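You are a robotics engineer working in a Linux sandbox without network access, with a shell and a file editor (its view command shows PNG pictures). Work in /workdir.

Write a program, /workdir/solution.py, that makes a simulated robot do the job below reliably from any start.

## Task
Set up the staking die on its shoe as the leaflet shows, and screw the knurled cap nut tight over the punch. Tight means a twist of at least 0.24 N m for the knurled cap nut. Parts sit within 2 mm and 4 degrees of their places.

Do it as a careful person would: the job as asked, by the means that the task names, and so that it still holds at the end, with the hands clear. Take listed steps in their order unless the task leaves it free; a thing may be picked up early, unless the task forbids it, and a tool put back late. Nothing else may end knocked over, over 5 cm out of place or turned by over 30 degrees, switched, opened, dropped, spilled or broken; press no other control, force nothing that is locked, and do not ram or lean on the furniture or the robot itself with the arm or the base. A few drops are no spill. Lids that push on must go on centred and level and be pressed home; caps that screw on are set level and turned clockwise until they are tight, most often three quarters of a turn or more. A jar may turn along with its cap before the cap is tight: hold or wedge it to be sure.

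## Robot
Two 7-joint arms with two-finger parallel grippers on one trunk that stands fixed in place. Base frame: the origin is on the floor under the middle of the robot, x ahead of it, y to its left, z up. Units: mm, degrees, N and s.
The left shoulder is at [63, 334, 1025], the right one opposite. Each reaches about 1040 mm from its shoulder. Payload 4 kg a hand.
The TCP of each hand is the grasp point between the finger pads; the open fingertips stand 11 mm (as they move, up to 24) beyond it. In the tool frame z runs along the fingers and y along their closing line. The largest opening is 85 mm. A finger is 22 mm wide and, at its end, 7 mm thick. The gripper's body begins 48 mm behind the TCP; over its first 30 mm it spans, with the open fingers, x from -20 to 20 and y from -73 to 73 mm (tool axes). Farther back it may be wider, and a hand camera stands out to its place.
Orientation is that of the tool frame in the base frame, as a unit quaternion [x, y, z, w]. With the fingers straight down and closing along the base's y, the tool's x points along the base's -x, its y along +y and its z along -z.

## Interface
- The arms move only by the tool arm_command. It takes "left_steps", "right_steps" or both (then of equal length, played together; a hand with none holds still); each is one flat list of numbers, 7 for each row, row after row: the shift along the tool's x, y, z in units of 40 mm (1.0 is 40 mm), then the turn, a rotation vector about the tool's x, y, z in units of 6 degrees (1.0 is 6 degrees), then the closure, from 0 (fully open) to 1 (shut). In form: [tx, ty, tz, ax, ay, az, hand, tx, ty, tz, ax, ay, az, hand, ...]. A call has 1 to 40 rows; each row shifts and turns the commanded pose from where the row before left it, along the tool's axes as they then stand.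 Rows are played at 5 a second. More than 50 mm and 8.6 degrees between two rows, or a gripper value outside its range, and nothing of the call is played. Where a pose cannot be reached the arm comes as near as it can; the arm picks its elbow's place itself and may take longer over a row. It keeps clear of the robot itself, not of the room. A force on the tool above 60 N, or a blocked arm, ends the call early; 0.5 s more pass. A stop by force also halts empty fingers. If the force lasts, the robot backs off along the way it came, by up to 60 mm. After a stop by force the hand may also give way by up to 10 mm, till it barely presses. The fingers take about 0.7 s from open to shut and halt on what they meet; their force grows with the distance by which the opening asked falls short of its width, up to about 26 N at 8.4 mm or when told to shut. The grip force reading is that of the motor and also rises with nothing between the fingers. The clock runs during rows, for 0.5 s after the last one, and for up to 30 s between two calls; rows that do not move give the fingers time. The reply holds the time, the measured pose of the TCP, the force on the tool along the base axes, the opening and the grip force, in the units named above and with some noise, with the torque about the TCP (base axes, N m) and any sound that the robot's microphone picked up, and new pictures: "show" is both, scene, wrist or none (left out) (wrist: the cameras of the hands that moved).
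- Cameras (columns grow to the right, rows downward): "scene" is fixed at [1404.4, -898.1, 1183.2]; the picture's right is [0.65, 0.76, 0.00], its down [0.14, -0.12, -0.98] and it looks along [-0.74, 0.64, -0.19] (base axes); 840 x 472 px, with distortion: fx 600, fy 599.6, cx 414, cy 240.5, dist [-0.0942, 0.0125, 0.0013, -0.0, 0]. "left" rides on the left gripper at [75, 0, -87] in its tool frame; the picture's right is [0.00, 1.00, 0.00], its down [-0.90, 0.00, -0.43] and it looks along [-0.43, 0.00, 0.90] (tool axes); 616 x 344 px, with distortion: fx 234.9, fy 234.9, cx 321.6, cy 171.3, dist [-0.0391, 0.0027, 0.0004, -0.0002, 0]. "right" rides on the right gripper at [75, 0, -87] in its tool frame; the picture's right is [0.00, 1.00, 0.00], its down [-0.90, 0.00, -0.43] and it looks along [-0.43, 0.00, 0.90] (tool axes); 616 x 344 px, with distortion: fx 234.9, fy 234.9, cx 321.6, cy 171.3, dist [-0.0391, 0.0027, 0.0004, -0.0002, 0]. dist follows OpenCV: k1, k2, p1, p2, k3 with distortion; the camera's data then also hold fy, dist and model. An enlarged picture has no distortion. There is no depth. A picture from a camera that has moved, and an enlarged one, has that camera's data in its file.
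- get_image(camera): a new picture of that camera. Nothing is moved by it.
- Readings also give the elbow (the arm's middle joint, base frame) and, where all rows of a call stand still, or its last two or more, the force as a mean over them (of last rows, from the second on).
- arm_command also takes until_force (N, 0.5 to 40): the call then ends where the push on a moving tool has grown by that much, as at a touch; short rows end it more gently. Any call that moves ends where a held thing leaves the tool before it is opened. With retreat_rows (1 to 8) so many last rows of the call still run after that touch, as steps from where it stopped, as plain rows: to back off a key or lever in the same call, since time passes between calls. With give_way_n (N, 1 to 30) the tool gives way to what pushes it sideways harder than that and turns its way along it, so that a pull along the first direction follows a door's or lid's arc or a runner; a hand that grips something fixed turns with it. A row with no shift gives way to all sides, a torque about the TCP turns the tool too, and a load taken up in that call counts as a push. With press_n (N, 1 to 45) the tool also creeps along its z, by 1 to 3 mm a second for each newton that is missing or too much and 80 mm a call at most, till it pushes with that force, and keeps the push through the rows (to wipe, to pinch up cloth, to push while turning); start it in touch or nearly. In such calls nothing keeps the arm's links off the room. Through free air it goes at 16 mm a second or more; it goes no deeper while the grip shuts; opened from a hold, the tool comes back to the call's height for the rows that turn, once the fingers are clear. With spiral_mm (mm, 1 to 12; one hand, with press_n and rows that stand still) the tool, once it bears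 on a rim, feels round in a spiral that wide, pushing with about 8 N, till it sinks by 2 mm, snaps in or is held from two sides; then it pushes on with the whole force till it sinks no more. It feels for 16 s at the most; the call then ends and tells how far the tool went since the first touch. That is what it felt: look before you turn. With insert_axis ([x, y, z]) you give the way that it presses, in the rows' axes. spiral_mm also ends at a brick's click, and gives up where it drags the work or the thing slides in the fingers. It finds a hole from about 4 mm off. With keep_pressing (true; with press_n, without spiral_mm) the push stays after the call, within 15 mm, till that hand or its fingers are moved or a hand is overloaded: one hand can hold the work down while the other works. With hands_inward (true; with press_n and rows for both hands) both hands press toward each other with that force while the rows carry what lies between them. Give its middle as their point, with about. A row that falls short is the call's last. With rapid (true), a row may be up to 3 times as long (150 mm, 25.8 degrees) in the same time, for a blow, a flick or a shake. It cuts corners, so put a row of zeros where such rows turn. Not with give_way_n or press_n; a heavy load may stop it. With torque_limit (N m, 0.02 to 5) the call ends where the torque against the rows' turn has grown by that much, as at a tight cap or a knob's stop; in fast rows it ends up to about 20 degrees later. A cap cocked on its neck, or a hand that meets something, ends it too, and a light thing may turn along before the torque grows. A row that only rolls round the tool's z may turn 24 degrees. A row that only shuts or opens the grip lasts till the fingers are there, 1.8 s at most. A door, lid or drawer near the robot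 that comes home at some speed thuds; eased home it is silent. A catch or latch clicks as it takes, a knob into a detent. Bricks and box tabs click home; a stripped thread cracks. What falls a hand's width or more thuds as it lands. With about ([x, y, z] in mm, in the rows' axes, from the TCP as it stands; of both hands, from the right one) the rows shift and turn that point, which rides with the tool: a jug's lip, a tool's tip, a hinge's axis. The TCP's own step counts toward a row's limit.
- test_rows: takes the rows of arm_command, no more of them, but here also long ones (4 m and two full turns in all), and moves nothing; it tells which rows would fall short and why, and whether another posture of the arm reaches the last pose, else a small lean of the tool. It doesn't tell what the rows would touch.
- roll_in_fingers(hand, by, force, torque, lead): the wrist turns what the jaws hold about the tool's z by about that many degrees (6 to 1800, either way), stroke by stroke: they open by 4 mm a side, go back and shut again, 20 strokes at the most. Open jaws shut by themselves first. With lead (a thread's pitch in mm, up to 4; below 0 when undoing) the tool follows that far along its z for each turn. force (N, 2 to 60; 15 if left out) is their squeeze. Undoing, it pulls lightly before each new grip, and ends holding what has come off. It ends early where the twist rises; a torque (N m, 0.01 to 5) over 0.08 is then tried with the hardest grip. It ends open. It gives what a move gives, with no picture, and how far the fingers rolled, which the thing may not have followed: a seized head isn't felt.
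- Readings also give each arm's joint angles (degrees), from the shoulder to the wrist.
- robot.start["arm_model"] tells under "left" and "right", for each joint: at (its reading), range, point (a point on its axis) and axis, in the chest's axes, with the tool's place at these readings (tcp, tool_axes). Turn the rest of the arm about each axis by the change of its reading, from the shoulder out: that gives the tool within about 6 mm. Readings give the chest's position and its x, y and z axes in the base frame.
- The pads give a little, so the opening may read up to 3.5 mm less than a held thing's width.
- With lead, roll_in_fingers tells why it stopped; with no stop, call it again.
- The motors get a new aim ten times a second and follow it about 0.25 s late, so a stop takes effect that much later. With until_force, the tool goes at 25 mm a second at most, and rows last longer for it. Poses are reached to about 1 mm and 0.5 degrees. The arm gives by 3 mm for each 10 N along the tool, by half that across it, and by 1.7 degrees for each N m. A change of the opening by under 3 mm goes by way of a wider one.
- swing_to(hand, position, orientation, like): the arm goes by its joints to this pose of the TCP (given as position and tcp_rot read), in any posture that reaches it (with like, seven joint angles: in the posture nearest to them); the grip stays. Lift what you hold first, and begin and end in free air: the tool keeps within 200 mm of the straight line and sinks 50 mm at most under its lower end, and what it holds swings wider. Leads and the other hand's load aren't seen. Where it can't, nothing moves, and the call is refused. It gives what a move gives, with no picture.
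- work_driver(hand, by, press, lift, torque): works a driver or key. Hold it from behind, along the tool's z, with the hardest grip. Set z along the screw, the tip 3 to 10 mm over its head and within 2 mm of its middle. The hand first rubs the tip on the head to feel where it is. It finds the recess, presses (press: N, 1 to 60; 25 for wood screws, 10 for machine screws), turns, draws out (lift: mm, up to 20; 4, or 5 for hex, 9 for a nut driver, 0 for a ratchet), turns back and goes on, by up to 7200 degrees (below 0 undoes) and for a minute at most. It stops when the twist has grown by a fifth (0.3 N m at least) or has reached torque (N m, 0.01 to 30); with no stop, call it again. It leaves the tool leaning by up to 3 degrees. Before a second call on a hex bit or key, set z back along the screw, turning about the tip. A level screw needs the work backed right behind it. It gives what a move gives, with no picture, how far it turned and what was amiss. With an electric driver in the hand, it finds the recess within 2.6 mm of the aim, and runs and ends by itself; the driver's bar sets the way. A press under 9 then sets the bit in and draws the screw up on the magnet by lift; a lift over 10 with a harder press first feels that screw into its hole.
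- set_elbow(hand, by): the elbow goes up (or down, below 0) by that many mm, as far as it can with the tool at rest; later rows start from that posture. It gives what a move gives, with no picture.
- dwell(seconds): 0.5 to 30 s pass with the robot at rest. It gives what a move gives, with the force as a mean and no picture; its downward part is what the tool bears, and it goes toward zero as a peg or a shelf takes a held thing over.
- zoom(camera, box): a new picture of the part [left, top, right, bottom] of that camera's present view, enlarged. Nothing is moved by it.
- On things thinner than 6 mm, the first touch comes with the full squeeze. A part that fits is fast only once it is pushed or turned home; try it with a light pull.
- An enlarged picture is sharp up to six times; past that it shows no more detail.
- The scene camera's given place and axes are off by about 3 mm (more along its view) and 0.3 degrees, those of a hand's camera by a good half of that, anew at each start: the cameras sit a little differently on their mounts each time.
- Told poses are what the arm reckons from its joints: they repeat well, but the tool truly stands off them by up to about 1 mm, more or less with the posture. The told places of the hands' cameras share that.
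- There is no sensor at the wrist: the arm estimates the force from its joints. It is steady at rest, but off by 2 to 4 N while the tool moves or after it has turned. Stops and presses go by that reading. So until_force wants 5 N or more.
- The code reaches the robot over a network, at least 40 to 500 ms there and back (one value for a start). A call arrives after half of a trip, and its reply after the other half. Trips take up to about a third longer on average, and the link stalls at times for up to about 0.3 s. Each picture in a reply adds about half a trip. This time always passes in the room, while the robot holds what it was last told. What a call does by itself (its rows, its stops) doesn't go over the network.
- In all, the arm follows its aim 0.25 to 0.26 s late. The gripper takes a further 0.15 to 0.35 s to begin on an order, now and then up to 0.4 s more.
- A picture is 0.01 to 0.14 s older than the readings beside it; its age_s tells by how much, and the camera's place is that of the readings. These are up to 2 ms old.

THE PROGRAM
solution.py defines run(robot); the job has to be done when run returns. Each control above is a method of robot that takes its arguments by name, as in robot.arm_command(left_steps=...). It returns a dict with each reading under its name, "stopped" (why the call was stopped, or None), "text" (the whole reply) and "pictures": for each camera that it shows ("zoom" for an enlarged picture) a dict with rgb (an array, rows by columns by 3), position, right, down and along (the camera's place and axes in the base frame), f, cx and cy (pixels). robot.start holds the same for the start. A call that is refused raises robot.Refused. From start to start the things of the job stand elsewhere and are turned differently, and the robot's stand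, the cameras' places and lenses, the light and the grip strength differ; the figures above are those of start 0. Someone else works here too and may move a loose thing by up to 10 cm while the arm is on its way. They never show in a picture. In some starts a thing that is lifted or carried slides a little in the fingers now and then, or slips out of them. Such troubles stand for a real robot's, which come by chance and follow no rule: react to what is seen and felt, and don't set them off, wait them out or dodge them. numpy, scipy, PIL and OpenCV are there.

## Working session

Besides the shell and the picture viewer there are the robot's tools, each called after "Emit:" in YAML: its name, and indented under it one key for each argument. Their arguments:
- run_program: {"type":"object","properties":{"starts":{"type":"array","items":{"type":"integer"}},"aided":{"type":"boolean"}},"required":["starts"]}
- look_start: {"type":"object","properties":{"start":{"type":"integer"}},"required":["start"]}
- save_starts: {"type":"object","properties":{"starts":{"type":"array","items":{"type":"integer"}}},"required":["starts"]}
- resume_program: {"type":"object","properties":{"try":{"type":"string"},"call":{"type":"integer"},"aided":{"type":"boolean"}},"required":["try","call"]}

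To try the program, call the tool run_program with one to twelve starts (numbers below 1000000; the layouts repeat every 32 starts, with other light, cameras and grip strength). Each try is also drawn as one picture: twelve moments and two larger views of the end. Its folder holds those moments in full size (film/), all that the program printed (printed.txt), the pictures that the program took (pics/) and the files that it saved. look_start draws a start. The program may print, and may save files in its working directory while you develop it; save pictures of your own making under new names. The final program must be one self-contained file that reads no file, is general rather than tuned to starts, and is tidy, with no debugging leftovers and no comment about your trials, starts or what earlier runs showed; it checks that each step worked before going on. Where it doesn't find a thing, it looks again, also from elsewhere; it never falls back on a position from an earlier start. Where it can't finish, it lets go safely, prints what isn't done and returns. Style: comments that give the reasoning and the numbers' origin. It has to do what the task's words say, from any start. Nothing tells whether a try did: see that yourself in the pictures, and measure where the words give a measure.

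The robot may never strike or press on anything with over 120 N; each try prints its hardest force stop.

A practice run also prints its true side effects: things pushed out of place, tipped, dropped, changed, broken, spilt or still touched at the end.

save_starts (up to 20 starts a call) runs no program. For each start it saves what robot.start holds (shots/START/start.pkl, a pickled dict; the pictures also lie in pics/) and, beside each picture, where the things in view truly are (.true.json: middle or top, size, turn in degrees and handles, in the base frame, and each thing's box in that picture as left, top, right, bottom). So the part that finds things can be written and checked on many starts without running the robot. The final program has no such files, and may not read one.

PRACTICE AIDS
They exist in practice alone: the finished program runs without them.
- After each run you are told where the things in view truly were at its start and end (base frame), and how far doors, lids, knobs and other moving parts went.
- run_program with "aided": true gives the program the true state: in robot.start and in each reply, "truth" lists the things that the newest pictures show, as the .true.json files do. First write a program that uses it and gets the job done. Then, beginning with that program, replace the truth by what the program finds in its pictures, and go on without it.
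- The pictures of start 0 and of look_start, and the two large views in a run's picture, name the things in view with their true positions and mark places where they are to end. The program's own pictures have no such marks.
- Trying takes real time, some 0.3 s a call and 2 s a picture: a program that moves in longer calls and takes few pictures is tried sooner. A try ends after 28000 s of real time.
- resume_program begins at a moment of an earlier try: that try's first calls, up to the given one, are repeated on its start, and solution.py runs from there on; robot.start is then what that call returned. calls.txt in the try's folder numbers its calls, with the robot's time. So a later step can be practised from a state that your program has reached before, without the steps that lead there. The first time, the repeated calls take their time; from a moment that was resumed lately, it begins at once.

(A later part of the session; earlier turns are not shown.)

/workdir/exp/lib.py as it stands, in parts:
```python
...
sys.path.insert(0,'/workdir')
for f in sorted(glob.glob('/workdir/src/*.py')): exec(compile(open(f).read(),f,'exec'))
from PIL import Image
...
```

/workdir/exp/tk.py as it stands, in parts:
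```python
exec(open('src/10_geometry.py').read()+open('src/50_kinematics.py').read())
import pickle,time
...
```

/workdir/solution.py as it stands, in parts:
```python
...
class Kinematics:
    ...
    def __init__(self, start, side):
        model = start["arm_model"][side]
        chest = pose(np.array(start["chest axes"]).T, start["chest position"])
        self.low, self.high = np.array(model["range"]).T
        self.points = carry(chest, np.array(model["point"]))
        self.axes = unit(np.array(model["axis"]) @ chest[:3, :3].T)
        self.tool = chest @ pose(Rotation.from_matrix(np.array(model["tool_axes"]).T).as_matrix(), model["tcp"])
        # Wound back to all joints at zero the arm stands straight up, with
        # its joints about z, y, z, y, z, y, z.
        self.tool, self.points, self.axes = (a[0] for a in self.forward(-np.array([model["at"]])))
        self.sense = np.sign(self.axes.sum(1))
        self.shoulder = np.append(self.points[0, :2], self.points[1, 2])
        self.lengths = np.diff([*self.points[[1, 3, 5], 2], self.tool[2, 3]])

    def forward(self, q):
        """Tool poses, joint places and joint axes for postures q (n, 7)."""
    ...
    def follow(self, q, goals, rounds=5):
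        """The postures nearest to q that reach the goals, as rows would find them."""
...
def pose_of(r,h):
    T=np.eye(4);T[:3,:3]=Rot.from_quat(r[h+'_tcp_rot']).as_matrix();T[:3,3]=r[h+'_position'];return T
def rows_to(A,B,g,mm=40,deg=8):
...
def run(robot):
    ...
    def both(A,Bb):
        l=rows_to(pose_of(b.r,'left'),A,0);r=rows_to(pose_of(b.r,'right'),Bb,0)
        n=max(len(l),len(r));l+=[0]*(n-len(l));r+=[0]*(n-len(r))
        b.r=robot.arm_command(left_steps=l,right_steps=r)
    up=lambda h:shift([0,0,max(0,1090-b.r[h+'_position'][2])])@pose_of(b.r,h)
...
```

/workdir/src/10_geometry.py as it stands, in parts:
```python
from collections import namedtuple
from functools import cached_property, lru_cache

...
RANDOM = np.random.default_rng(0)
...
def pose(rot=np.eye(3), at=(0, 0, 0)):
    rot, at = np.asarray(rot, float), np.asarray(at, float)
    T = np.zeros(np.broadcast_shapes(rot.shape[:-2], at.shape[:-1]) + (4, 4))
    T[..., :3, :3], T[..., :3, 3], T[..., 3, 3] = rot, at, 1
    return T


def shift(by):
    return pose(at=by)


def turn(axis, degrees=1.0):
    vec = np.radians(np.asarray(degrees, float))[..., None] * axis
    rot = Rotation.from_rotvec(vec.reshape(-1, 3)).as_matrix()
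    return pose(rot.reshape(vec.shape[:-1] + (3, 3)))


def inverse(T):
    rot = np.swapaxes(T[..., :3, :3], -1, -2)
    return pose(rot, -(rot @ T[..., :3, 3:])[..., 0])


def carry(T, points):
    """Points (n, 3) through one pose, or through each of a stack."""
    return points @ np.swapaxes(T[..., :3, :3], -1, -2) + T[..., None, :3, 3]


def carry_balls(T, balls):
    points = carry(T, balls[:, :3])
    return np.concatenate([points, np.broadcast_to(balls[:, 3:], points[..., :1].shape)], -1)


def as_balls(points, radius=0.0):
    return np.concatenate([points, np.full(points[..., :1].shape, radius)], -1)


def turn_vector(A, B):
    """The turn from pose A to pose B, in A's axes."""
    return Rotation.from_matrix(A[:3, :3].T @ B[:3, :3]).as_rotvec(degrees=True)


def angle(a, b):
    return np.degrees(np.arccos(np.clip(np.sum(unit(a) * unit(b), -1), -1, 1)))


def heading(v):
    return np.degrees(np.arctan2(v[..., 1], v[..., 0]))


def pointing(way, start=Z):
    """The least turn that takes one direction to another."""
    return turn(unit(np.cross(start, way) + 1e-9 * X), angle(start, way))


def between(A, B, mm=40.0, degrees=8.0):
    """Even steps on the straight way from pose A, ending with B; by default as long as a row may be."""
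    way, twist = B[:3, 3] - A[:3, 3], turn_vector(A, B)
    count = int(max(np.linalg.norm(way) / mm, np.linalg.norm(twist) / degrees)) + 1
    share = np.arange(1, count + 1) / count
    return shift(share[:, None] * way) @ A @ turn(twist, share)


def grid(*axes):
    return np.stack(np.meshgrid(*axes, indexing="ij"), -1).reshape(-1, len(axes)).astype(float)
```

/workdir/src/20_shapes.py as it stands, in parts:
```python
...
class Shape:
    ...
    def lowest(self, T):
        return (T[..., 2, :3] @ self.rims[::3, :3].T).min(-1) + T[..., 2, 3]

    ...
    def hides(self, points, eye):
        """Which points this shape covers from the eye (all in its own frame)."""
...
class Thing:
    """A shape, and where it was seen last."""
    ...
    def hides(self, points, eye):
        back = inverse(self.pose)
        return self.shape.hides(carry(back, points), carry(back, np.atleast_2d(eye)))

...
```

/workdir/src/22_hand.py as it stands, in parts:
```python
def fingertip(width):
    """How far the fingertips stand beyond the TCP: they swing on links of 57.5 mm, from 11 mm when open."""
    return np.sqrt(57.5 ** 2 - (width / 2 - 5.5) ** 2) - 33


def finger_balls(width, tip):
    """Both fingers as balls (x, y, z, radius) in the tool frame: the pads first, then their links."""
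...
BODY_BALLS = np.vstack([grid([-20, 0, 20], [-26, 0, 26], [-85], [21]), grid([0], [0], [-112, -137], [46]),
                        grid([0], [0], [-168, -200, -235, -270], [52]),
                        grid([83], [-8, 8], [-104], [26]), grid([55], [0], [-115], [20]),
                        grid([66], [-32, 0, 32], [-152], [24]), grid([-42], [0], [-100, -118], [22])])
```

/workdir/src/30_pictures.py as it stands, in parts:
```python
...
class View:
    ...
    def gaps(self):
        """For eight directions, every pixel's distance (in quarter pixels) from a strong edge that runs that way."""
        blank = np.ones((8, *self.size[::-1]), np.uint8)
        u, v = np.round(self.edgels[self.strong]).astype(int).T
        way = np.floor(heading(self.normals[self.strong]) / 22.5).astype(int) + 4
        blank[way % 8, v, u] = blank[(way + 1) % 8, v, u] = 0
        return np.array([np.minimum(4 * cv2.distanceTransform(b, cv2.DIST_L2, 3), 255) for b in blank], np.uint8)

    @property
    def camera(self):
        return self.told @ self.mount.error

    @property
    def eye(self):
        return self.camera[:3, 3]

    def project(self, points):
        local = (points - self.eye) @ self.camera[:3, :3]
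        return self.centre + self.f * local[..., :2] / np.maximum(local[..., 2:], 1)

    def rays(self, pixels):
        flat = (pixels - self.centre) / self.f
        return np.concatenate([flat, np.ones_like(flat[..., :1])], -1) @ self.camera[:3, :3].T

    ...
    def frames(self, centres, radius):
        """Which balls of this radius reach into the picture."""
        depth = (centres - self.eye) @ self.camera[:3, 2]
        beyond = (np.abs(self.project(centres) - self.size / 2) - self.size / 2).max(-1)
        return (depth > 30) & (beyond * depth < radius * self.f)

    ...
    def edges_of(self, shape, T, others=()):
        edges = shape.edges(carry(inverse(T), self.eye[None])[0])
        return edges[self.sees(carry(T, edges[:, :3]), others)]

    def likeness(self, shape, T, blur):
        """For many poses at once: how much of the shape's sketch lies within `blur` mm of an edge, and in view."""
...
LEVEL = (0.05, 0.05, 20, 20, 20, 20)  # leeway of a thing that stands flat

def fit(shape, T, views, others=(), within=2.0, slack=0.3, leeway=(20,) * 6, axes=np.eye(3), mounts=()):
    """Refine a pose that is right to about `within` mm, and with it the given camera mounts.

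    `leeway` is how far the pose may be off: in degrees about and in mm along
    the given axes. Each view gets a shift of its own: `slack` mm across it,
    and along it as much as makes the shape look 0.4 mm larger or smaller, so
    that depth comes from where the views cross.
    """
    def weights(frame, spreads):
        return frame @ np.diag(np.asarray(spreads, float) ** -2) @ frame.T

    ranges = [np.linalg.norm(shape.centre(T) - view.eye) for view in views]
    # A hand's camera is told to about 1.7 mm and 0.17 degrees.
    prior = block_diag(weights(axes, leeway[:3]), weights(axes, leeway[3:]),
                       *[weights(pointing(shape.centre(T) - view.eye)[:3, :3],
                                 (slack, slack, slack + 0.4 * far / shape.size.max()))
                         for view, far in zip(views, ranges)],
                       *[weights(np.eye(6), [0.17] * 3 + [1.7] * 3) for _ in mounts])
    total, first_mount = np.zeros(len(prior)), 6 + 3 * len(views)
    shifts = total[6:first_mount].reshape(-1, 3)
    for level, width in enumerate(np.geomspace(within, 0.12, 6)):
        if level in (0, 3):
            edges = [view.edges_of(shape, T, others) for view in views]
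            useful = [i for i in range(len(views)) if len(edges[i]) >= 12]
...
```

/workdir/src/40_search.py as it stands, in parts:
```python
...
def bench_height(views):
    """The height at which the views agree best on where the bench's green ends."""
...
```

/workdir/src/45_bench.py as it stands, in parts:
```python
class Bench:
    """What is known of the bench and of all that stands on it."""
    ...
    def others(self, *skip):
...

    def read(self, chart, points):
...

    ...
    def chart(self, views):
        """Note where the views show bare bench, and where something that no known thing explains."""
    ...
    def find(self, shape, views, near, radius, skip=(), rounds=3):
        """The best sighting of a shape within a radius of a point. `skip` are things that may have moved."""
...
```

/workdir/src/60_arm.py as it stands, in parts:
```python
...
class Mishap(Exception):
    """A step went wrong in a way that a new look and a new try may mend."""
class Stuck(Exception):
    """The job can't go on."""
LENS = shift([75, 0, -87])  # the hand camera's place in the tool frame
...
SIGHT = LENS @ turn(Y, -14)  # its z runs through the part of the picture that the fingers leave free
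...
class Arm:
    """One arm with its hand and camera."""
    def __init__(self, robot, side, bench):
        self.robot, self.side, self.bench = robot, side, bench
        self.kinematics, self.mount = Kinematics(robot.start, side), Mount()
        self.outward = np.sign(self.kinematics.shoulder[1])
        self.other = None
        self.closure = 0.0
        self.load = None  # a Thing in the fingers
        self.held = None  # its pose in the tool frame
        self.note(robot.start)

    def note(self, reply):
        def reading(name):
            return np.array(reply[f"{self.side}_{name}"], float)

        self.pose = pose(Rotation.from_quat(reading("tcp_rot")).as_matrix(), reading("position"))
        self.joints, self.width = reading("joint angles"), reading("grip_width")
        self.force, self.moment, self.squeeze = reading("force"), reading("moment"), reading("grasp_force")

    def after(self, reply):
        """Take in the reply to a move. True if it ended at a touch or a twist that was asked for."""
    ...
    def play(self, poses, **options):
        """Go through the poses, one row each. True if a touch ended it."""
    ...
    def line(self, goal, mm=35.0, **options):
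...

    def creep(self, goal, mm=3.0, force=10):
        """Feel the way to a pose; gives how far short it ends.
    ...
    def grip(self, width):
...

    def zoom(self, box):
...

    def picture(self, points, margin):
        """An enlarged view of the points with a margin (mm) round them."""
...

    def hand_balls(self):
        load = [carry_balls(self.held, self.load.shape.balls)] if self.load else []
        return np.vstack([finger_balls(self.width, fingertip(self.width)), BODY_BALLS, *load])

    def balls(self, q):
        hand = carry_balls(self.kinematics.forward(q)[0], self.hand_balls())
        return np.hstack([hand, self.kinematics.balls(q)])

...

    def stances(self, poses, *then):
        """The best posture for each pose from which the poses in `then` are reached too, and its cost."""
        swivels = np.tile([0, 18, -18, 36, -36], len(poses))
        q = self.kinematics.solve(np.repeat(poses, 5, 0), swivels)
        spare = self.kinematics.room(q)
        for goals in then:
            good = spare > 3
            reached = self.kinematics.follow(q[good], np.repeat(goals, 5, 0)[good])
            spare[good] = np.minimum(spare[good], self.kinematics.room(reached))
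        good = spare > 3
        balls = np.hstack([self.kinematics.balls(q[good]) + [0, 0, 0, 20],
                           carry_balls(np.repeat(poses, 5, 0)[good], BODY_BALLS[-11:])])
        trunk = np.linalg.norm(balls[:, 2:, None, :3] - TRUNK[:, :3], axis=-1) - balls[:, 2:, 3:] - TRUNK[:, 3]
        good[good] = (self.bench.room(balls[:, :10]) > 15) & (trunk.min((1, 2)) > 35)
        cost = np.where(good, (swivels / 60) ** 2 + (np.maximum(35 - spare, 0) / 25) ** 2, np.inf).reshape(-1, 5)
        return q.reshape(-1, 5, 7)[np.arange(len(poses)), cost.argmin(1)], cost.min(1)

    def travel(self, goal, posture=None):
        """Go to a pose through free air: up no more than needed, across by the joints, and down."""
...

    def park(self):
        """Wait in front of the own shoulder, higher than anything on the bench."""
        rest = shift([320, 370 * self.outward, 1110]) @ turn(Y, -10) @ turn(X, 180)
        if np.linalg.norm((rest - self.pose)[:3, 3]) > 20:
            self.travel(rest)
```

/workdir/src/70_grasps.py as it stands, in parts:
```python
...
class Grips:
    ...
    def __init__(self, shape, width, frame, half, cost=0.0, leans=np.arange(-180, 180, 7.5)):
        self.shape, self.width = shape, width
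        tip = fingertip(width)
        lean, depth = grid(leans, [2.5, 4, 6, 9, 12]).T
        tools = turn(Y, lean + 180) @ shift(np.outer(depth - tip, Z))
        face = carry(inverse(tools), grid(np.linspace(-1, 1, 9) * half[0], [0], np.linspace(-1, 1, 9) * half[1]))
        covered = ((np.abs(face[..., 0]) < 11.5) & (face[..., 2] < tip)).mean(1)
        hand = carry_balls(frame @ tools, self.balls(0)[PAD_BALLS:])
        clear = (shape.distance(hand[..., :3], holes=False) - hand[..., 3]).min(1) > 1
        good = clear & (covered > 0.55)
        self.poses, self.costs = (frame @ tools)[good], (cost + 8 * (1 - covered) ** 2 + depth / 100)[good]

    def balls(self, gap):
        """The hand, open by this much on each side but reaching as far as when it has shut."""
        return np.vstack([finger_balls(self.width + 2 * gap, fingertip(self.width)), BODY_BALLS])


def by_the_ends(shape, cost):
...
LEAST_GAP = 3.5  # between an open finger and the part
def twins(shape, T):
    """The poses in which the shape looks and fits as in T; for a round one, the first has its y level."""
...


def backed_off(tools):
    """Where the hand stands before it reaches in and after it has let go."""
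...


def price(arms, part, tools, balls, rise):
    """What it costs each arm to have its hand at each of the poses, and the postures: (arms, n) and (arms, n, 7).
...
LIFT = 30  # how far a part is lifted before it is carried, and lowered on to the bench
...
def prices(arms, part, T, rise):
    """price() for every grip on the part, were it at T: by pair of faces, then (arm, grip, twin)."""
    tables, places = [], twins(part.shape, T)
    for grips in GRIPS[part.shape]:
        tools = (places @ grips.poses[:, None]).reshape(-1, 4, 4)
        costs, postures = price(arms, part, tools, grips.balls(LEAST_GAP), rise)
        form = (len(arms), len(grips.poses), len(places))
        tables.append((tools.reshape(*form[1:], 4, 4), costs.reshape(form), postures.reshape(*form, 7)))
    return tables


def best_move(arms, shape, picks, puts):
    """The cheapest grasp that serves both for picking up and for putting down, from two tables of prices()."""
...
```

```bash
cd /workdir && sed -i 's/\[2.5, 4, 6, 9, 12\]).T/[1, 2.5, 4, 6, 9, 12]).T/; s/covered > 0.55/covered > 0.5/' src/70_grasps.py && cat > src/80_eyes.py <<'EOF'
# ---------------------------------------------------------------------------
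# Looking
# ---------------------------------------------------------------------------

def slanted(azimuth, tilt):
    return (turn(Z, azimuth) @ turn(Y, tilt))[..., :3, 2]


class Eyes:
    """Points the hands' cameras, and keeps the bench's things up to date."""

    def __init__(self, arms, bench):
        self.arms, self.bench = arms, bench
        self.shoe = None

    def look(self, points, far, toward, arms, skip=(), avoid=(), wrist=None):
        """Bring a camera about `far` mm from the points, on the side `toward` but not on those in `avoid`."""
        middle = points.mean(0)
        farther, azimuth, tilt = grid([1, 1.3, 1.7, 2.3], np.arange(0, 360, 30), [8, 20, 32, 45]).T
        ways = slanted(azimuth, tilt)
        eyes = middle + (far * farther)[:, None] * ways
        hidden = np.zeros(len(eyes) * len(points), bool)
        for thing in self.bench.others(*skip):
            hidden |= thing.hides(np.tile(points, (len(eyes), 1)), np.repeat(eyes, len(points), 0))
        cost = angle(ways, toward) / 12 + 2.5 * farther + 5 * hidden.reshape(len(eyes), -1).mean(1)
        for way in avoid:
            cost += np.maximum(35 - angle(ways, way), 0) / 3
        tools = (shift(eyes) @ pointing(ways))[:, None] @ turn(Z, np.arange(0, 360, 30)) @ turn(X, 180) @ inverse(SIGHT)
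        tools, cost = tools.reshape(-1, 4, 4), np.repeat(cost, 12)
        hand = np.vstack([finger_balls(85, fingertip(85))[::3], BODY_BALLS])
        choices = []
        for batch in np.array_split(np.argsort(cost), 8):
            if choices and cost[batch[0]] + 1.5 > min(choice[0] for choice in choices):
                break
            batch = batch[self.bench.room(carry_balls(tools[batch], hand)) > 24]
            for arm in arms if len(batch) else []:
                postures, strain = arm.stances(tools[batch])
                total = cost[batch] + strain + np.abs(postures - arm.joints).max(1) / 70 + 1.5 * arm.parked
                if wrist is not None:
                    total += np.abs(postures[:, 6] - wrist) / 20
                choices += [(total[i], arm, tools[batch[i]], postures[i]) for i in np.flatnonzero(np.isfinite(total))]
        if not choices:
            raise Mishap("no camera can be brought to see it")
        _, arm, tool, posture = min(choices, key=lambda choice: choice[0])
        arm.other.park()
        arm.travel(tool, posture)
        if arm.width < 80:
            arm.grip(85)
        return arm

    def sweep(self):
        """Views of all within reach, from four places of each hand above everything on the bench."""
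        views = []
        for station in range(4):
            for arm in sorted(self.arms, key=lambda arm: arm.outward * arm.pose[1, 3]):
                lens = shift([380 + 110 * station, 160 * arm.outward, 1190]) @ turn(Y, -8 - 9 * station) @ turn(X, 180)
                arm.travel(lens @ inverse(LENS))
                views += [arm.zoom([left, 45, left + 257, 188]) for left in (70, 316)]
        for arm in self.arms:
            arm.park()
        return views

    def add(self, shape, views, near, radius, least=0.65):
        sighting = self.bench.find(shape, views, near, radius)
        if sighting.share < least * shape.usual:
            return None
        self.bench.things.append(Thing(shape, sighting.pose))
        return self.bench.things[-1]

    def survey(self, shapes):
        """Find the bench, the leaflet, the shoe and the racks, and roughly the loose parts."""
        bench, views, ceiling = self.bench, [], self.bench.level
        for _ in range(3):
            bench.level, bench.things = ceiling, []
            views += self.sweep()
            bench.level = bench_height(views)
            ahead = np.array([600, 0, bench.level])
            leaflets = [self.add(LEAFLET, views, ahead, 700) for _ in range(2)]  # the next job has one too
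            self.shoe = self.add(SHOE, views, ahead, 500)
            if self.shoe:
                break
        else:
            raise Stuck("the shoe is nowhere to be seen")
        bench.level = self.shoe.pose[2, 3]
        for leaflet in filter(None, leaflets):
            # The wall is somewhere behind the leaflet's stand, which reaches 125 mm back from the board's middle.
            back = self.shoe.pose[:3, 1] * np.sign(self.shoe.pose[:3, 1] @ (leaflet.centre - self.shoe.centre))
            bench.wall = (back, leaflet.centre @ back + 200)
        self.calibrate(views)
        for shape in (PEG_RACK, RIB_RACK):
            self.add(shape, views, self.shoe.centre, 450)
        for shape in sorted(shapes, key=lambda shape: shape.round):
            self.add(shape, views, self.shoe.centre, 420, least=0.5)
        bench.chart(views)

    def calibrate(self, views):
        """Find how the cameras sit: the shoe must show in one place however the hands turn round it."""
        corners, close = carry(self.shoe.pose, SHOE.corners), []
        for arm in self.arms:
            home = heading(arm.kinematics.shoulder - self.shoe.centre)
            for aside, tilt, wrist in ((80, 30, -120), (0, 40, 0), (-80, 30, 120)):
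                self.look(corners, 260, slanted(home + aside, tilt), [arm], [self.shoe], wrist=wrist)
                close.append(arm.picture(carry(self.shoe.pose, SHOE.rims[::20, :3]), 5))
        far = [view for view in views if view.frames(self.shoe.centre, 0)]
        sighting = fit(SHOE, self.shoe.pose, close + far, self.bench.others(self.shoe), 5,
                       leeway=LEVEL, mounts=[arm.mount for arm in self.arms])
        self.shoe.pose, self.bench.level = sighting.pose, sighting.pose[2, 3]

    def inspect(self, part):
        """Look closely at a part from two sides and put its pose right; False if it isn't there."""
        shape, centre, close, wide = part.shape, part.centre, [], []
        nearest = min((arm.kinematics.shoulder - centre for arm in self.arms), key=np.linalg.norm)
        lying = shape.round and abs(part.pose[2, 2]) < 0.7  # then look at both of its ends
        across = heading(part.pose[:3, 2]) if lying else heading(nearest) + RANDOM.uniform(70, 110)
        for azimuth in (across, across + 180):
            arm = self.look(carry(part.pose, shape.balls[::6, :3]), 210, slanted(azimuth, 28), self.arms, [part],
                            [view.eye - centre for view in close])
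            close.append(arm.picture(carry(part.pose, shape.corners), 12))
            wide.append(arm.picture(centre[None], 110))
        sighting = self.bench.find(shape, close, centre, 12 + shape.size.max() / 4, [part])
        kept = fit(shape, part.pose, close, self.bench.others(part))
        sighting = max(sighting, kept, key=lambda s: s.merit)
        found = sighting.share > 0.55 * shape.usual
        if found:
            part.pose = sighting.pose
        else:
            self.bench.things.remove(part)
        self.bench.chart(wide)
        return found

    def search(self, shape, near, turn_no):
        """Look for a part that isn't where it was: first round that place, then over the whole bench."""
        views, centres = [], [near]
        if turn_no % 3 == 1 or near is None:
            views, centres = self.sweep(), []
        elif turn_no % 3 == 2:
            centres = carry(self.shoe.pose, grid([-200, 0, 200], [-100, 100], [0]))
        for centre in centres:
            patch = np.append(centre[:2], self.bench.level + 15) + grid([-70, 0, 70], [-70, 0, 70], [0])
            sides = []
            for azimuth in RANDOM.uniform(0, 360) + np.array([0, 180]):
                arm = self.look(patch, 340, slanted(azimuth, 22), self.arms, avoid=sides)
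                views.append(arm.picture(patch, 50))
                sides.append(views[-1].eye - centre)
        if len(centres) == 1:
            return self.add(shape, views, near, 260, least=0.45)
        return self.add(shape, views, self.shoe.centre, 480, least=0.45)

    def locate(self, shape, settled):
        """A part of this shape that is not among the settled ones, freshly and closely seen."""
        near = None
        for turn_no in range(-1, 6):
            known = [thing for thing in self.bench.others(*settled) if thing.shape is shape]
            part = known[-1] if known and turn_no < 0 else self.search(shape, near, turn_no)
            if part:
                near = part.centre if near is None else near
                if self.inspect(part):
                    return part
        raise Stuck(f"the {shape.name} is nowhere to be seen")


EOF
cat > src/90_job.py <<'EOF'
# ---------------------------------------------------------------------------
# The job
# ---------------------------------------------------------------------------

# The leaflet's steps. place: in the shoe's frame. rise: from how high the part goes straight down, which is 8 mm
# more than it slides in. early: the pads are wider than the punch's head, so it slides its last mm by itself.
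Step = namedtuple("Step", "shape place rise early", defaults=[0])
STEPS = [Step(BUSH, (0, 0, 8.5), 20), Step(NEST, (0, 0, 20), 20),
         Step(COLLAR, (62, 0, 20), 80), Step(COLLAR, (-62, 0, 20), 80), Step(PLATE, (0, 0, 60), 40),
         Step(PUNCH, (0, 0, 36), 52, early=8), Step(NUT, (0, 0, 84), 24)]
PITCH, NUT_HOME = 1.5, 78  # the nut sinks 6 mm in four turns


def misfit(shape, T, place):
    """Shift (mm, in base axes) and turn (degrees) by which a pose is off a place."""
    goal = nearest_twin(shape, place, T)
    return shape.centre(T) - shape.centre(goal), np.linalg.norm(turn_vector(goal, T))


def nearest_twin(shape, place, T):
    """The pose that fits like `place` and is turned the least from T."""
    places = twins(shape, place)
    best = places[np.einsum("nij,ij->n", places[:, :3, :3], T[:3, :3]).argmax()]
    return pose((pointing(best[:3, 2], T[:3, 2]) @ T)[:3, :3], best[:3, 3]) if shape.round else best


class Job:
    def __init__(self, robot):
        # Until the bench has been seen, the hands keep above the height of the shoulders.
        self.bench = Bench(robot.start["chest position"][2] - 15)
        self.arms = [Arm(robot, side, self.bench) for side in ("left", "right")]
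        self.arms[0].other, self.arms[1].other = self.arms[::-1]
        self.eyes = Eyes(self.arms, self.bench)
        self.settled = []

    def install(self, step):
        """Move a part till the pictures show it in its place."""
        shape, place = step.shape, self.eyes.shoe.pose @ shift(step.place)
        target = shift(step.early * Z) @ place
        for _ in range(14):
            try:
                part = self.eyes.locate(shape, self.settled)
                off, tilt = misfit(shape, part.pose, place)
                if np.linalg.norm(off) < 1.6 and tilt < (6 if shape.round else 2):
                    self.settled.append(part)
                    part.pose = place
                    return
                move, goal, rise = self.plan(part, target, step.rise)
                self.pick(part, move)
                self.put(move.arm, goal, rise)
            except Mishap as mishap:
                print(f"{shape.name}: {mishap}; looking again")
                self.free_hands()
        raise Stuck(f"the {shape.name} would not go into its place")

    def plan(self, part, target, rise):
        """A grasp, and where to take the part with it: to the target, or else first to a better lie on the bench."""
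        shape = part.shape
        picks, puts = prices(self.arms, part, part.pose, LIFT), prices(self.arms, part, target, rise)
        move = best_move(self.arms, shape, picks, puts)
        best, plan = move.cost, (move, target, rise)
        for tried, station in enumerate(self.stations(part)):
            if best < 6 + tried / 2:
                break
            there = prices(self.arms, part, station, LIFT)
            move = best_move(self.arms, shape, picks, there)
            # A part that lies upside down takes a further stop; the more upright this one, the better.
            onward = min(best_move(self.arms, shape, there, puts).cost, 15 - 5 * station[2, 2])
            if move.cost + onward < best:
                best, plan = move.cost + onward, (move, station, LIFT)
        if np.isinf(best):
            raise Mishap("the fingers find no room to take it")
        return plan

    def stations(self, part):
        """Poses in which to lay a part down on bare bench, with room round it and within easy reach."""
        bench, shape = self.bench, part.shape
        points = as_balls(bench.cells, bench.level)
        free = bench.bare & ~bench.strange
        for thing in bench.others(part):
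            free[free] = thing.room(as_balls(points[free] + 8 * Z)) > 4
        room = ndimage.distance_transform_edt(free.reshape(bench.CELLS)).ravel() * bench.CELL
        far = np.min([np.linalg.norm(bench.cells - arm.kinematics.shoulder[:2], axis=1) for arm in self.arms], 0)
        worth = np.minimum(room, 45 + shape.size.max() / 3) + np.minimum(bench.inland.ravel(), 120) / 6
        worth -= np.maximum(far - 560, 0) / 6
        worth[room < shape.size.max() / 2 + 5] = -np.inf
        for _ in range(3):
            spot = points[worth.argmax()]
            if np.isinf(worth.max()):
                return
            for rest in sorted(np.unique(shape.rests, axis=0), key=lambda rest: -rest[2, 2]):
                if rest[2, 2] > -0.5 and abs(rest[2, 1]) < 0.5:
                    for yaw in np.arange(0, 360 if rest[2, 2] < 0.5 else 1 if shape.round else 180, 45):
                        T = turn(Z, 3 * yaw) @ rest
                        yield shift(spot - [*shape.centre(T)[:2], shape.lowest(T)]) @ T
            worth[np.linalg.norm(points - spot, axis=1) < 120] = -np.inf

    def opening(self, part, tool, width):
        """The widest opening round a part that keeps the fingers clear."""
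        for gap in (8, 6, 4.5):
            fingers = carry_balls(between(backed_off(tool), tool, 12), finger_balls(width + 2 * gap, fingertip(width)))
            least = carry_balls(tool, finger_balls(width + 2 * LEAST_GAP, fingertip(width)))
            if self.bench.room(fingers, [part]).min() > min(self.bench.room(least, [part]) - 0.3, 4):
                return width + 2 * gap
        return width + 2 * LEAST_GAP

    def pick(self, part, move):
        arm, shape, width = move.arm, part.shape, move.grips.width
        before = backed_off(move.tool)
        arm.other.park()
        arm.travel(before, arm.kinematics.follow(move.posture[None], before[None])[0])
        arm.grip(self.opening(part, move.tool, width))
        # It may have been moved meanwhile.
        view = arm.picture(carry(part.pose, shape.corners), 8)
        sighting = fit(shape, part.pose, [view], self.bench.others(part), leeway=(0.3, 0.3, 0.3, 3, 3, 0.2))
        moved = shape.centre(sighting.pose) - part.centre
        if sighting.share < 0.45 * shape.usual or np.linalg.norm(moved) > 2.5:
            raise Mishap("it is not where it was")
        tool, part.pose = shift(moved) @ move.tool, shift(moved) @ part.pose
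        opened = arm.width
        if arm.creep(tool) < 2.5:
            arm.grip(0)
        if not -4 < arm.width - width < 2.5:  # the pads give by up to 3.5 mm
            arm.grip(opened)
            arm.line(before)
            raise Mishap("the fingers did not get hold of it")
        arm.take(part, width)
        arm.line(shift(LIFT * Z) @ tool, 8)

    def put(self, arm, target, rise):
        """Lower the held part on to a target pose, and let go."""
        part, shape = arm.load, arm.load.shape
        hand = hand_balls(arm.span, LEAST_GAP)
        tools = twins(shape, target) @ inverse(arm.held)
        for short in (0, 2, 5):
            costs, postures = price([arm], part, shift(short * Z) @ tools, hand, rise)
            costs = costs[0] + np.abs(postures[0] - arm.joints).max(1) / 250
            if np.isfinite(costs.min()):
                break
        else:
            raise Mishap("it can't be put there as it is held")
        above = shift(rise * Z) @ tools[costs.argmin()]
        arm.travel(above, arm.kinematics.follow(postures[0, costs.argmin()][None], above[None])[0])
        for _ in range(5):
            self.eyes.check_load(arm)
            tool = nearest_twin(shape, target, part.pose) @ inverse(arm.held)
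            above = shift(rise * Z) @ tool
            if self.bench.room(carry_balls(shift(4 * Z) @ tool, hand), [part]) < 0 or not arm.can_reach(above):
                raise Mishap("it has slid too far in the fingers")
            far_off = np.abs(carry(above @ arm.held, shape.corners) - carry(part.pose, shape.corners)).max() > 4
            arm.line(above, 10)
            if far_off:
                continue
            if arm.creep(shift(-1.5 * Z) @ tool) < 5.5:
                self.let_go(arm)
                return
            arm.line(above, 10)
        raise Mishap("it does not slide into its place")

    def let_go(self, arm):
        part, arm.load = arm.load, None
        arm.grip(self.opening(part, arm.pose, arm.span))
        arm.line(backed_off(arm.pose), 15)

    def free_hands(self):
        """Lay down what a hand still holds: in a proper lie if it can, else as it is held."""
        for arm in self.arms:
            stations = list(self.stations(arm.load)) if arm.load else []
            if stations:
                shape, T = arm.load.shape, arm.load.pose
                way = shape.centre(stations[0]) - arm.load.centre
                stations.append(shift([*way[:2], self.bench.level - shape.lowest(T)]) @ T)
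            for station in stations:
                with suppress(Mishap):
                    if arm.load:
                        self.put(arm, station, LIFT)

    def screw_down(self, nut):
        """Turn the nut clockwise, stroke by stroke, till it is tight."""
        axis = self.eyes.shoe.pose

        def grasp(height, yaw):  # the fingertips 5 mm above the nut's rim
            return axis @ shift(np.multiply.outer(height + 5 + fingertip(36), Z)) @ turn(Z, yaw) @ turn(X, 180)

        height, yaws = (inverse(axis) @ nut.pose)[2, 3], np.arange(0, 360, 10.0)
        choices = []
        for arm in self.arms:
            tools = grasp(height + 0 * yaws, yaws)
            postures, costs = arm.stances(tools, backed_off(tools))
            costs += np.abs(postures[:, 6]) / 20 + np.abs(postures[:, 3] - 75) / 20
            choices.append((costs.min(), arm, yaws[costs.argmin()] + 120))
        _, arm, first = min(choices, key=lambda choice: choice[0])
        arm.other.park()
        arm.travel(backed_off(grasp(height, first)))
        arm.grip(48)
        arm.creep(grasp(height, first))
        for _ in range(10):
            arm.grip(0)
            by = np.arange(8, 241, 8.0)
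            tight = arm.play(grasp(np.maximum(height - PITCH * by / 360, NUT_HOME), first - by), torque_limit=0.25)
            turned = (first - heading((inverse(axis) @ arm.pose)[:3, 0]) + 30) % 360 - 30
            height = max(height - PITCH * turned / 360, NUT_HOME)
            print("stroke", turned, tight, height, arm.moment, arm.force, arm.squeeze, arm.joints)
            if tight:
                by = turned + np.arange(2, 31, 2.0)
                arm.play(grasp(height + 0 * by, first - by))
                print(arm.moment)
            arm.grip(48)
            if tight and height < NUT_HOME + 0.3:
                break
            back = np.linspace(turned + 30 * tight, 0, 34)[1:]
            arm.play(grasp(height + 0 * back, first - back))
        arm.line(backed_off(arm.pose), 15)


def run(robot):
    job = Job(robot)
    try:
        job.eyes.survey([step.shape for step in STEPS])
        for step in STEPS:
            job.install(step)
        job.screw_down(job.settled[-1])
        print("Done: the die is set up and the cap nut is tight.")
    except (Stuck, Mishap) as trouble:
        missing = [step.shape.name for step in STEPS[len(job.settled):]]
        print(f"Stopped, as {trouble}. Not done: {', '.join(missing + ['tightening the cap nut'])}.")
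        job.free_hands()
    for arm in job.arms:
        with suppress(Mishap):
            arm.park()
EOF
python3 - <<'EOF'
def sub(f,a,b):
    s=open('/workdir/src/'+f).read();assert a in s,(f,a);open('/workdir/src/'+f,'w').write(s.replace(a,b))
sub('10_geometry.py',"from functools import cached_property, lru_cache","from contextlib import suppress\nfrom functools import cached_property")
open('/workdir/src/22_hand.py','a').write('''def hand_balls(width, gap=0.0):
    """The whole hand, open by a gap on each side of a width, but reaching as far as when it has shut on it."""
    return np.vstack([finger_balls(width + 2 * gap, fingertip(width)), BODY_BALLS])


''')
sub('70_grasps.py','''
    def balls(self, gap):
        """The hand, open by this much on each side but reaching as far as when it has shut."""
        return np.vstack([finger_balls(self.width + 2 * gap, fingertip(self.width)), BODY_BALLS])
''','')
sub('70_grasps.py','self.balls(0)[PAD','hand_balls(width)[PAD')
sub('70_grasps.py','grips.balls(LEAST_GAP)','hand_balls(grips.width, LEAST_GAP)')
sub('60_arm.py','''    def hand_balls(self):
        load = [carry_balls(self.held, self.load.shape.balls)] if self.load else []
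        return np.vstack([finger_balls(self.width, fingertip(self.width)), BODY_BALLS, *load])

    def balls(self, q):
        hand = carry_balls(self.kinematics.forward(q)[0], self.hand_balls())
''','''    def take(self, part, span):
        """Note that the fingers hold a part. The pads have centred it and turned its faces flat to them."""
        held = inverse(self.pose) @ part.pose
        across = held[1, :3]  # the closing line, in the part's frame
        square = across * [1, 1, 0] if part.shape.round and abs(across[2]) < 0.5 else np.round(across)
        pinch = shift(fingertip(span) * Z)
        self.held = pinch @ pointing(Y, held[:3, :3] @ square) @ inverse(pinch) @ held
        self.load, self.span = part, span

    def balls(self, q):
        load = [carry_balls(self.held, self.load.shape.balls)] if self.load else []
        hand = carry_balls(self.kinematics.forward(q)[0], np.vstack([hand_balls(self.width), *load]))
''')
sub('60_arm.py','''        self.held = None  # its pose in the tool frame
''','''        self.held, self.span = None, None  # its pose in the tool frame, and its width between the pads
        # The idle hand waits in front of its shoulder, higher than anything on the bench.
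        self.rest = shift([320, 370 * self.outward, 1110]) @ turn(Y, -10) @ turn(X, 180)
''')
sub('60_arm.py','''    def park(self):
        """Wait in front of the own shoulder, higher than anything on the bench."""
        rest = shift([320, 370 * self.outward, 1110]) @ turn(Y, -10) @ turn(X, 180)
        if np.linalg.norm((rest - self.pose)[:3, 3]) > 20:
            self.travel(rest)
''','''    @property
    def parked(self):
        return np.linalg.norm((self.rest - self.pose)[:3, 3]) < 20

    def park(self):
        if not self.parked:
            self.travel(self.rest)
''')
sub('60_arm.py','''    def stances(self''','''    def can_reach(self, goal):
        return self.room(self.kinematics.follow(self.joints[None], goal[None]))[0] > 0

    def stances(self''')
sub('80_eyes.py','''    def search(self''','''    def check_load(self, arm):
        """See how the part sits in the fingers: it can have slid along the pads and turned about the closing line."""
        part, shape = arm.load, arm.load.shape
        view = arm.picture(carry(arm.pose @ arm.held, shape.corners), 10)
        pinch = shift((fingertip(arm.span) - 5) * Z)
        x, z, tilt = grid(np.arange(-10, 11, 1.0), np.arange(-10, 11, 2.0), np.arange(-36, 37, 3.0)).T
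        slid = arm.pose @ pinch @ shift(np.column_stack([x, 0 * x, z])) @ turn(Y, tilt) @ inverse(pinch) @ arm.held
        scores = likeness(shape, slid, [view], 0.8)
        sighting = max((fit(shape, T, [view], self.bench.others(part), 1.5, 0.1, (0.5, 20, 0.5, 10, 1, 10),
                            arm.pose[:3, :3], size_known=0.05) for T in (arm.pose @ arm.held, slid[scores.argmax()])),
                       key=lambda s: s.merit)
        if sighting.share < 0.4 * shape.usual:
            raise Mishap("it does not show in the fingers as it should")
        part.pose, arm.held = sighting.pose, inverse(arm.pose) @ sighting.pose

    def search(self''')
sub('30_pictures.py','axes=np.eye(3), mounts=()):','axes=np.eye(3), mounts=(),\n        size_known=0.4):')
sub('30_pictures.py','slack + 0.4 * far','slack + size_known * far')
sub('30_pictures.py','''look 0.4 mm larger or smaller, so
    that depth''','''look `size_known` mm larger or
    smaller, so that depth''')
EOF
cat > exp/dev.py <<'EOF'


# ---- development hooks
import time as _t, pickle as _pk, traceback as _tb
from PIL import Image as _Im
np.set_printoptions(precision=1, suppress=True, linewidth=200)
_S = dict(n=0, t=0, truth={}, t0=_t.time())
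def _log(*a): print('%4.0f/%4.0f/%3.0f' % (_S['t'], _t.time() - _S['t0'], _t.process_time()), 'c%d' % _S['n'], *a, flush=True)
def _d(sh, T): return 'none' if T is None else f"{sh.centre(T).round(1)} y{heading(T[:3,0] if abs(T[2,2])>.7 else T[:3,2]):.0f} t{angle(T[:3,2],Z):.1f}"
class _Rob:
    def __init__(s, r): s.r = r; s.start = r.start; s.Refused = r.Refused
    def __getattr__(s, n):
        def f(**k):
            _S['n'] += 1
            try: r = getattr(s.r, n)(**k)
            except s.r.Refused as e:
                _log('REFUSED', n, e); raise
            _S['t'] = r.get('time_s', _S['t'])
            if r.get('truth'): _S['truth'] = r['truth']
            h = k.get('hand') or ('left' if 'left_steps' in k else 'right')
            if r.get('stopped'): _log('  stop', r['stopped'][:40], r[h + '_position'], r[h + '_force'])
            x = [l for l in r['text'].split('\n') if n != 'zoom' and not any(w in l for w in ['time_s', '_position', 'tcp_rot', '_force:', '_moment', 'grip_width', 'joint angles', '_elbow', 'chest', 'joints allow', 'stopped', 'mean'])]
            if x: _log('  says', x)
            return r
        return f
def _draw(tag, sh, T, views, others=()):
    ims = []
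    for v in views:
        im = np.ascontiguousarray((255 * (v.rgb / 255.) ** .7).astype('uint8'))
        if T is not None:
            for u, w in v.project(carry(T, v.edges_of(sh, T, others)[::2, :3])).round().astype(int): cv2.circle(im, (int(u), int(w)), 1, (255, 0, 255), -1)
        ims.append(cv2.resize(im, (616, 346)))
    _Im.fromarray(np.hstack(ims)).save('d%03d_%s.jpg' % (_S['n'], tag), quality=85)
def _tru(sh): return [(t['centre'], t['tilt']) for t in _S['truth'] if t['name'] == sh.name]
def _wrap(cls, name, after=None, before=None):
    f = getattr(cls, name)
    def g(*a, **k):
        if before: before(*a, **k)
        r = f(*a, **k)
        if after: after(r, *a, **k)
        return r
    setattr(cls, name, g)
_V, _F, _REC = [], [], []
def _keep(v, *a):
    _V.append(v); del _V[:-4]; v.no = _S['n']
_wrap(Arm, 'zoom', _keep)
_fit = fit
def fit(*a, **k):
    s = _fit(*a, **k); _F.append(s); return s
def _sh(): 
    r = ' '.join('%.2f/%.0f' % (s.share, s.merit) for s in sorted(_F, key=lambda s: -s.merit)[:4]); _F.clear(); return r
def _rec(kind, e, part, views, **more):
    _REC.append(dict(kind=kind, n=_S['n'], shape=part.shape.name, pose=part.pose, before=_S.get('before'), level=e.bench.level, truth=_tru(part.shape), others=[(t.shape.name, t.pose) for t in e.bench.others(part)],
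                     views=[dict(png=cv2.imencode('.png', v.rgb)[1], f=v.f, centre=v.centre, camera=v.camera, covers=v.covers) for v in views], **more))
def _insp(r, e, part, *a):
    _log('inspect', part.shape.name, r, _d(part.shape, part.pose), _sh(), _tru(part.shape)); _draw('insp', part.shape, part.pose, _V[-4::2], e.bench.others(part)); _rec('inspect', e, part, _V[-4::2], found=r)
def _pre(e, part, *a): _F.clear(); _S['before'] = part.pose
_wrap(Eyes, 'inspect', _insp, _pre)
_wrap(Eyes, 'add', lambda r, e, sh, *a, **k: _log('add', sh.name, _d(sh, r and r.pose), _sh()), lambda *a, **k: _F.clear())
_wrap(Eyes, 'calibrate', lambda r, e, *a: _log('calibrated', e.shoe.pose[:3, 3], heading(e.shoe.pose[:3, 0]).round(2), _sh(), [(a.mount.error[:3, 3], 10 * turn_vector(np.eye(4), a.mount.error)) for a in e.arms]))
def _cl0(e, arm, *a): _F.clear(); _S['held'] = arm.held; _S['before'] = arm.pose @ arm.held
def _cl(r, e, arm, *a):
    p = arm.load; A, B = _S['held'], arm.held
    _log('load', 'shift', p.shape.centre(B) - p.shape.centre(A), 'turn', A[:3, :3] @ turn_vector(A, B), _d(p.shape, p.pose), _sh(), _tru(p.shape)); _draw('load', p.shape, p.pose, _V[-1:]); _rec('load', e, p, _V[-1:], tool=arm.pose, span=arm.span)
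_wrap(Eyes, 'check_load', _cl, _cl0)
_wrap(Job, 'plan', lambda r, j, part, *a: _log('plan', r[0].arm.side, 'cost %.1f w%.0f lean %.0f th %.0f' % (r[0].cost, r[0].grips.width, angle(r[0].tool[:3, 2], -Z), angle(r[0].tool[:3, 2], -part.pose[:3, 2])), 'to', _d(part.shape, r[1])))
_wrap(Arm, 'take', lambda r, a, part, *x: _log('took', a.width, a.squeeze, 'last look', _sh()))
_wrap(Arm, 'creep', lambda r, a, *x, **k: _log('creep short %.1f' % r, a.force))
_run = run
def run(robot):
    try: _run(_Rob(robot))
    finally:
        _log('end'); _pk.dump(_REC, open('rec.pkl', 'wb'))
        print('\n' * 30)
EOF
cat > build.sh <<'EOF'
#!/bin/sh
cd /workdir; cat src/*.py > solution.py; for f in "$@"; do cat exp/$f.py >> solution.py; done; python3 -c "
import time;t=time.time();exec(open('solution.py').read());print('ok %.1f'%(time.time()-t))"; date
EOF
chmod +x build.sh; ./build.sh dev
```

```text
ok 0.3
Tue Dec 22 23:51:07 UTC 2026
```

Emit:
run_program:
  starts: [97]
  aided: true

```text
start 97: the program ran to its end; ended at 61 s after 32 calls; force stops 0; side effects: none; picture: runs/017_start97/film.png
truly, at the start (base frame, mm): brass anvil bush middle [511.0, -72.0, 752.0], turned 142.0 degrees; orange nest plate middle [342.0, -50.0, 762.0], turned 103.0 degrees; punch plate middle [399.0, 138.0, 764.0], turned 15.0 degrees; black staking punch middle [578.0, -36.0, 747.0], turned -57.0 degrees; red stop collar middle [576.0, 158.0, 760.0], turned 49.0 degrees; red stop collar middle [604.0, -102.0, 760.0], turned -126.0 degrees; knurled cap nut middle [460.0, -129.0, 752.0], turned -11.0 degrees; leaflet middle [549.0, 330.0, 873.0], turned 6.0 degrees
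truly, at the end (base frame, mm): brass anvil bush middle [511.0, -72.0, 752.0], turned 142.0 degrees; orange nest plate middle [342.0, -50.0, 762.0], turned 103.0 degrees; punch plate middle [399.0, 138.0, 764.0], turned 15.0 degrees; black staking punch middle [578.0, -36.0, 747.0], turned -57.0 degrees; red stop collar middle [576.0, 158.0, 760.0], turned 49.0 degrees; red stop collar middle [604.0, -102.0, 760.0], turned -126.0 degrees; knurled cap nut middle [460.0, -129.0, 752.0], turned -11.0 degrees; leaflet middle [549.0, 330.0, 873.0], turned 6.0 degrees
  50/  38/  1 c29   stop stopped (left hand): the arm was blocked [576.8, 302.7, 1064.6] [-0.1, -0.6, -3.9]
  50/  38/  1 c29   says ['the left upper arm leant on something, up to 18 N', 'stops so far: 1']
Stopped, as stopped (left hand): the arm was blocked; the commanded pose is now the measured one. Not done: brass anvil bush, orange nest plate, red stop collar, red stop collar, punch plate, black staking punch, knurled cap nut, tightening the cap nut.
  53/  39/  1 c30   stop stopped (left hand): the arm was blocked [568.6, 298.9, 1071.1] [0.0, -2.8, -3.6]
  53/  39/  1 c30   says ['the left upper arm leant on something, up to 58 N', 'hardest press of base, trunk or arm so far: 58 N', 'stops so far: 2']
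  60/  43/  1 c31   says ['hardest press of base, trunk or arm so far: 58 N', 'stops so far: 2']
  61/  44/  1 c32   says ['hardest press of base, trunk or arm so far: 58 N', 'stops so far: 2']
  61/  44/  1 c32 end
```

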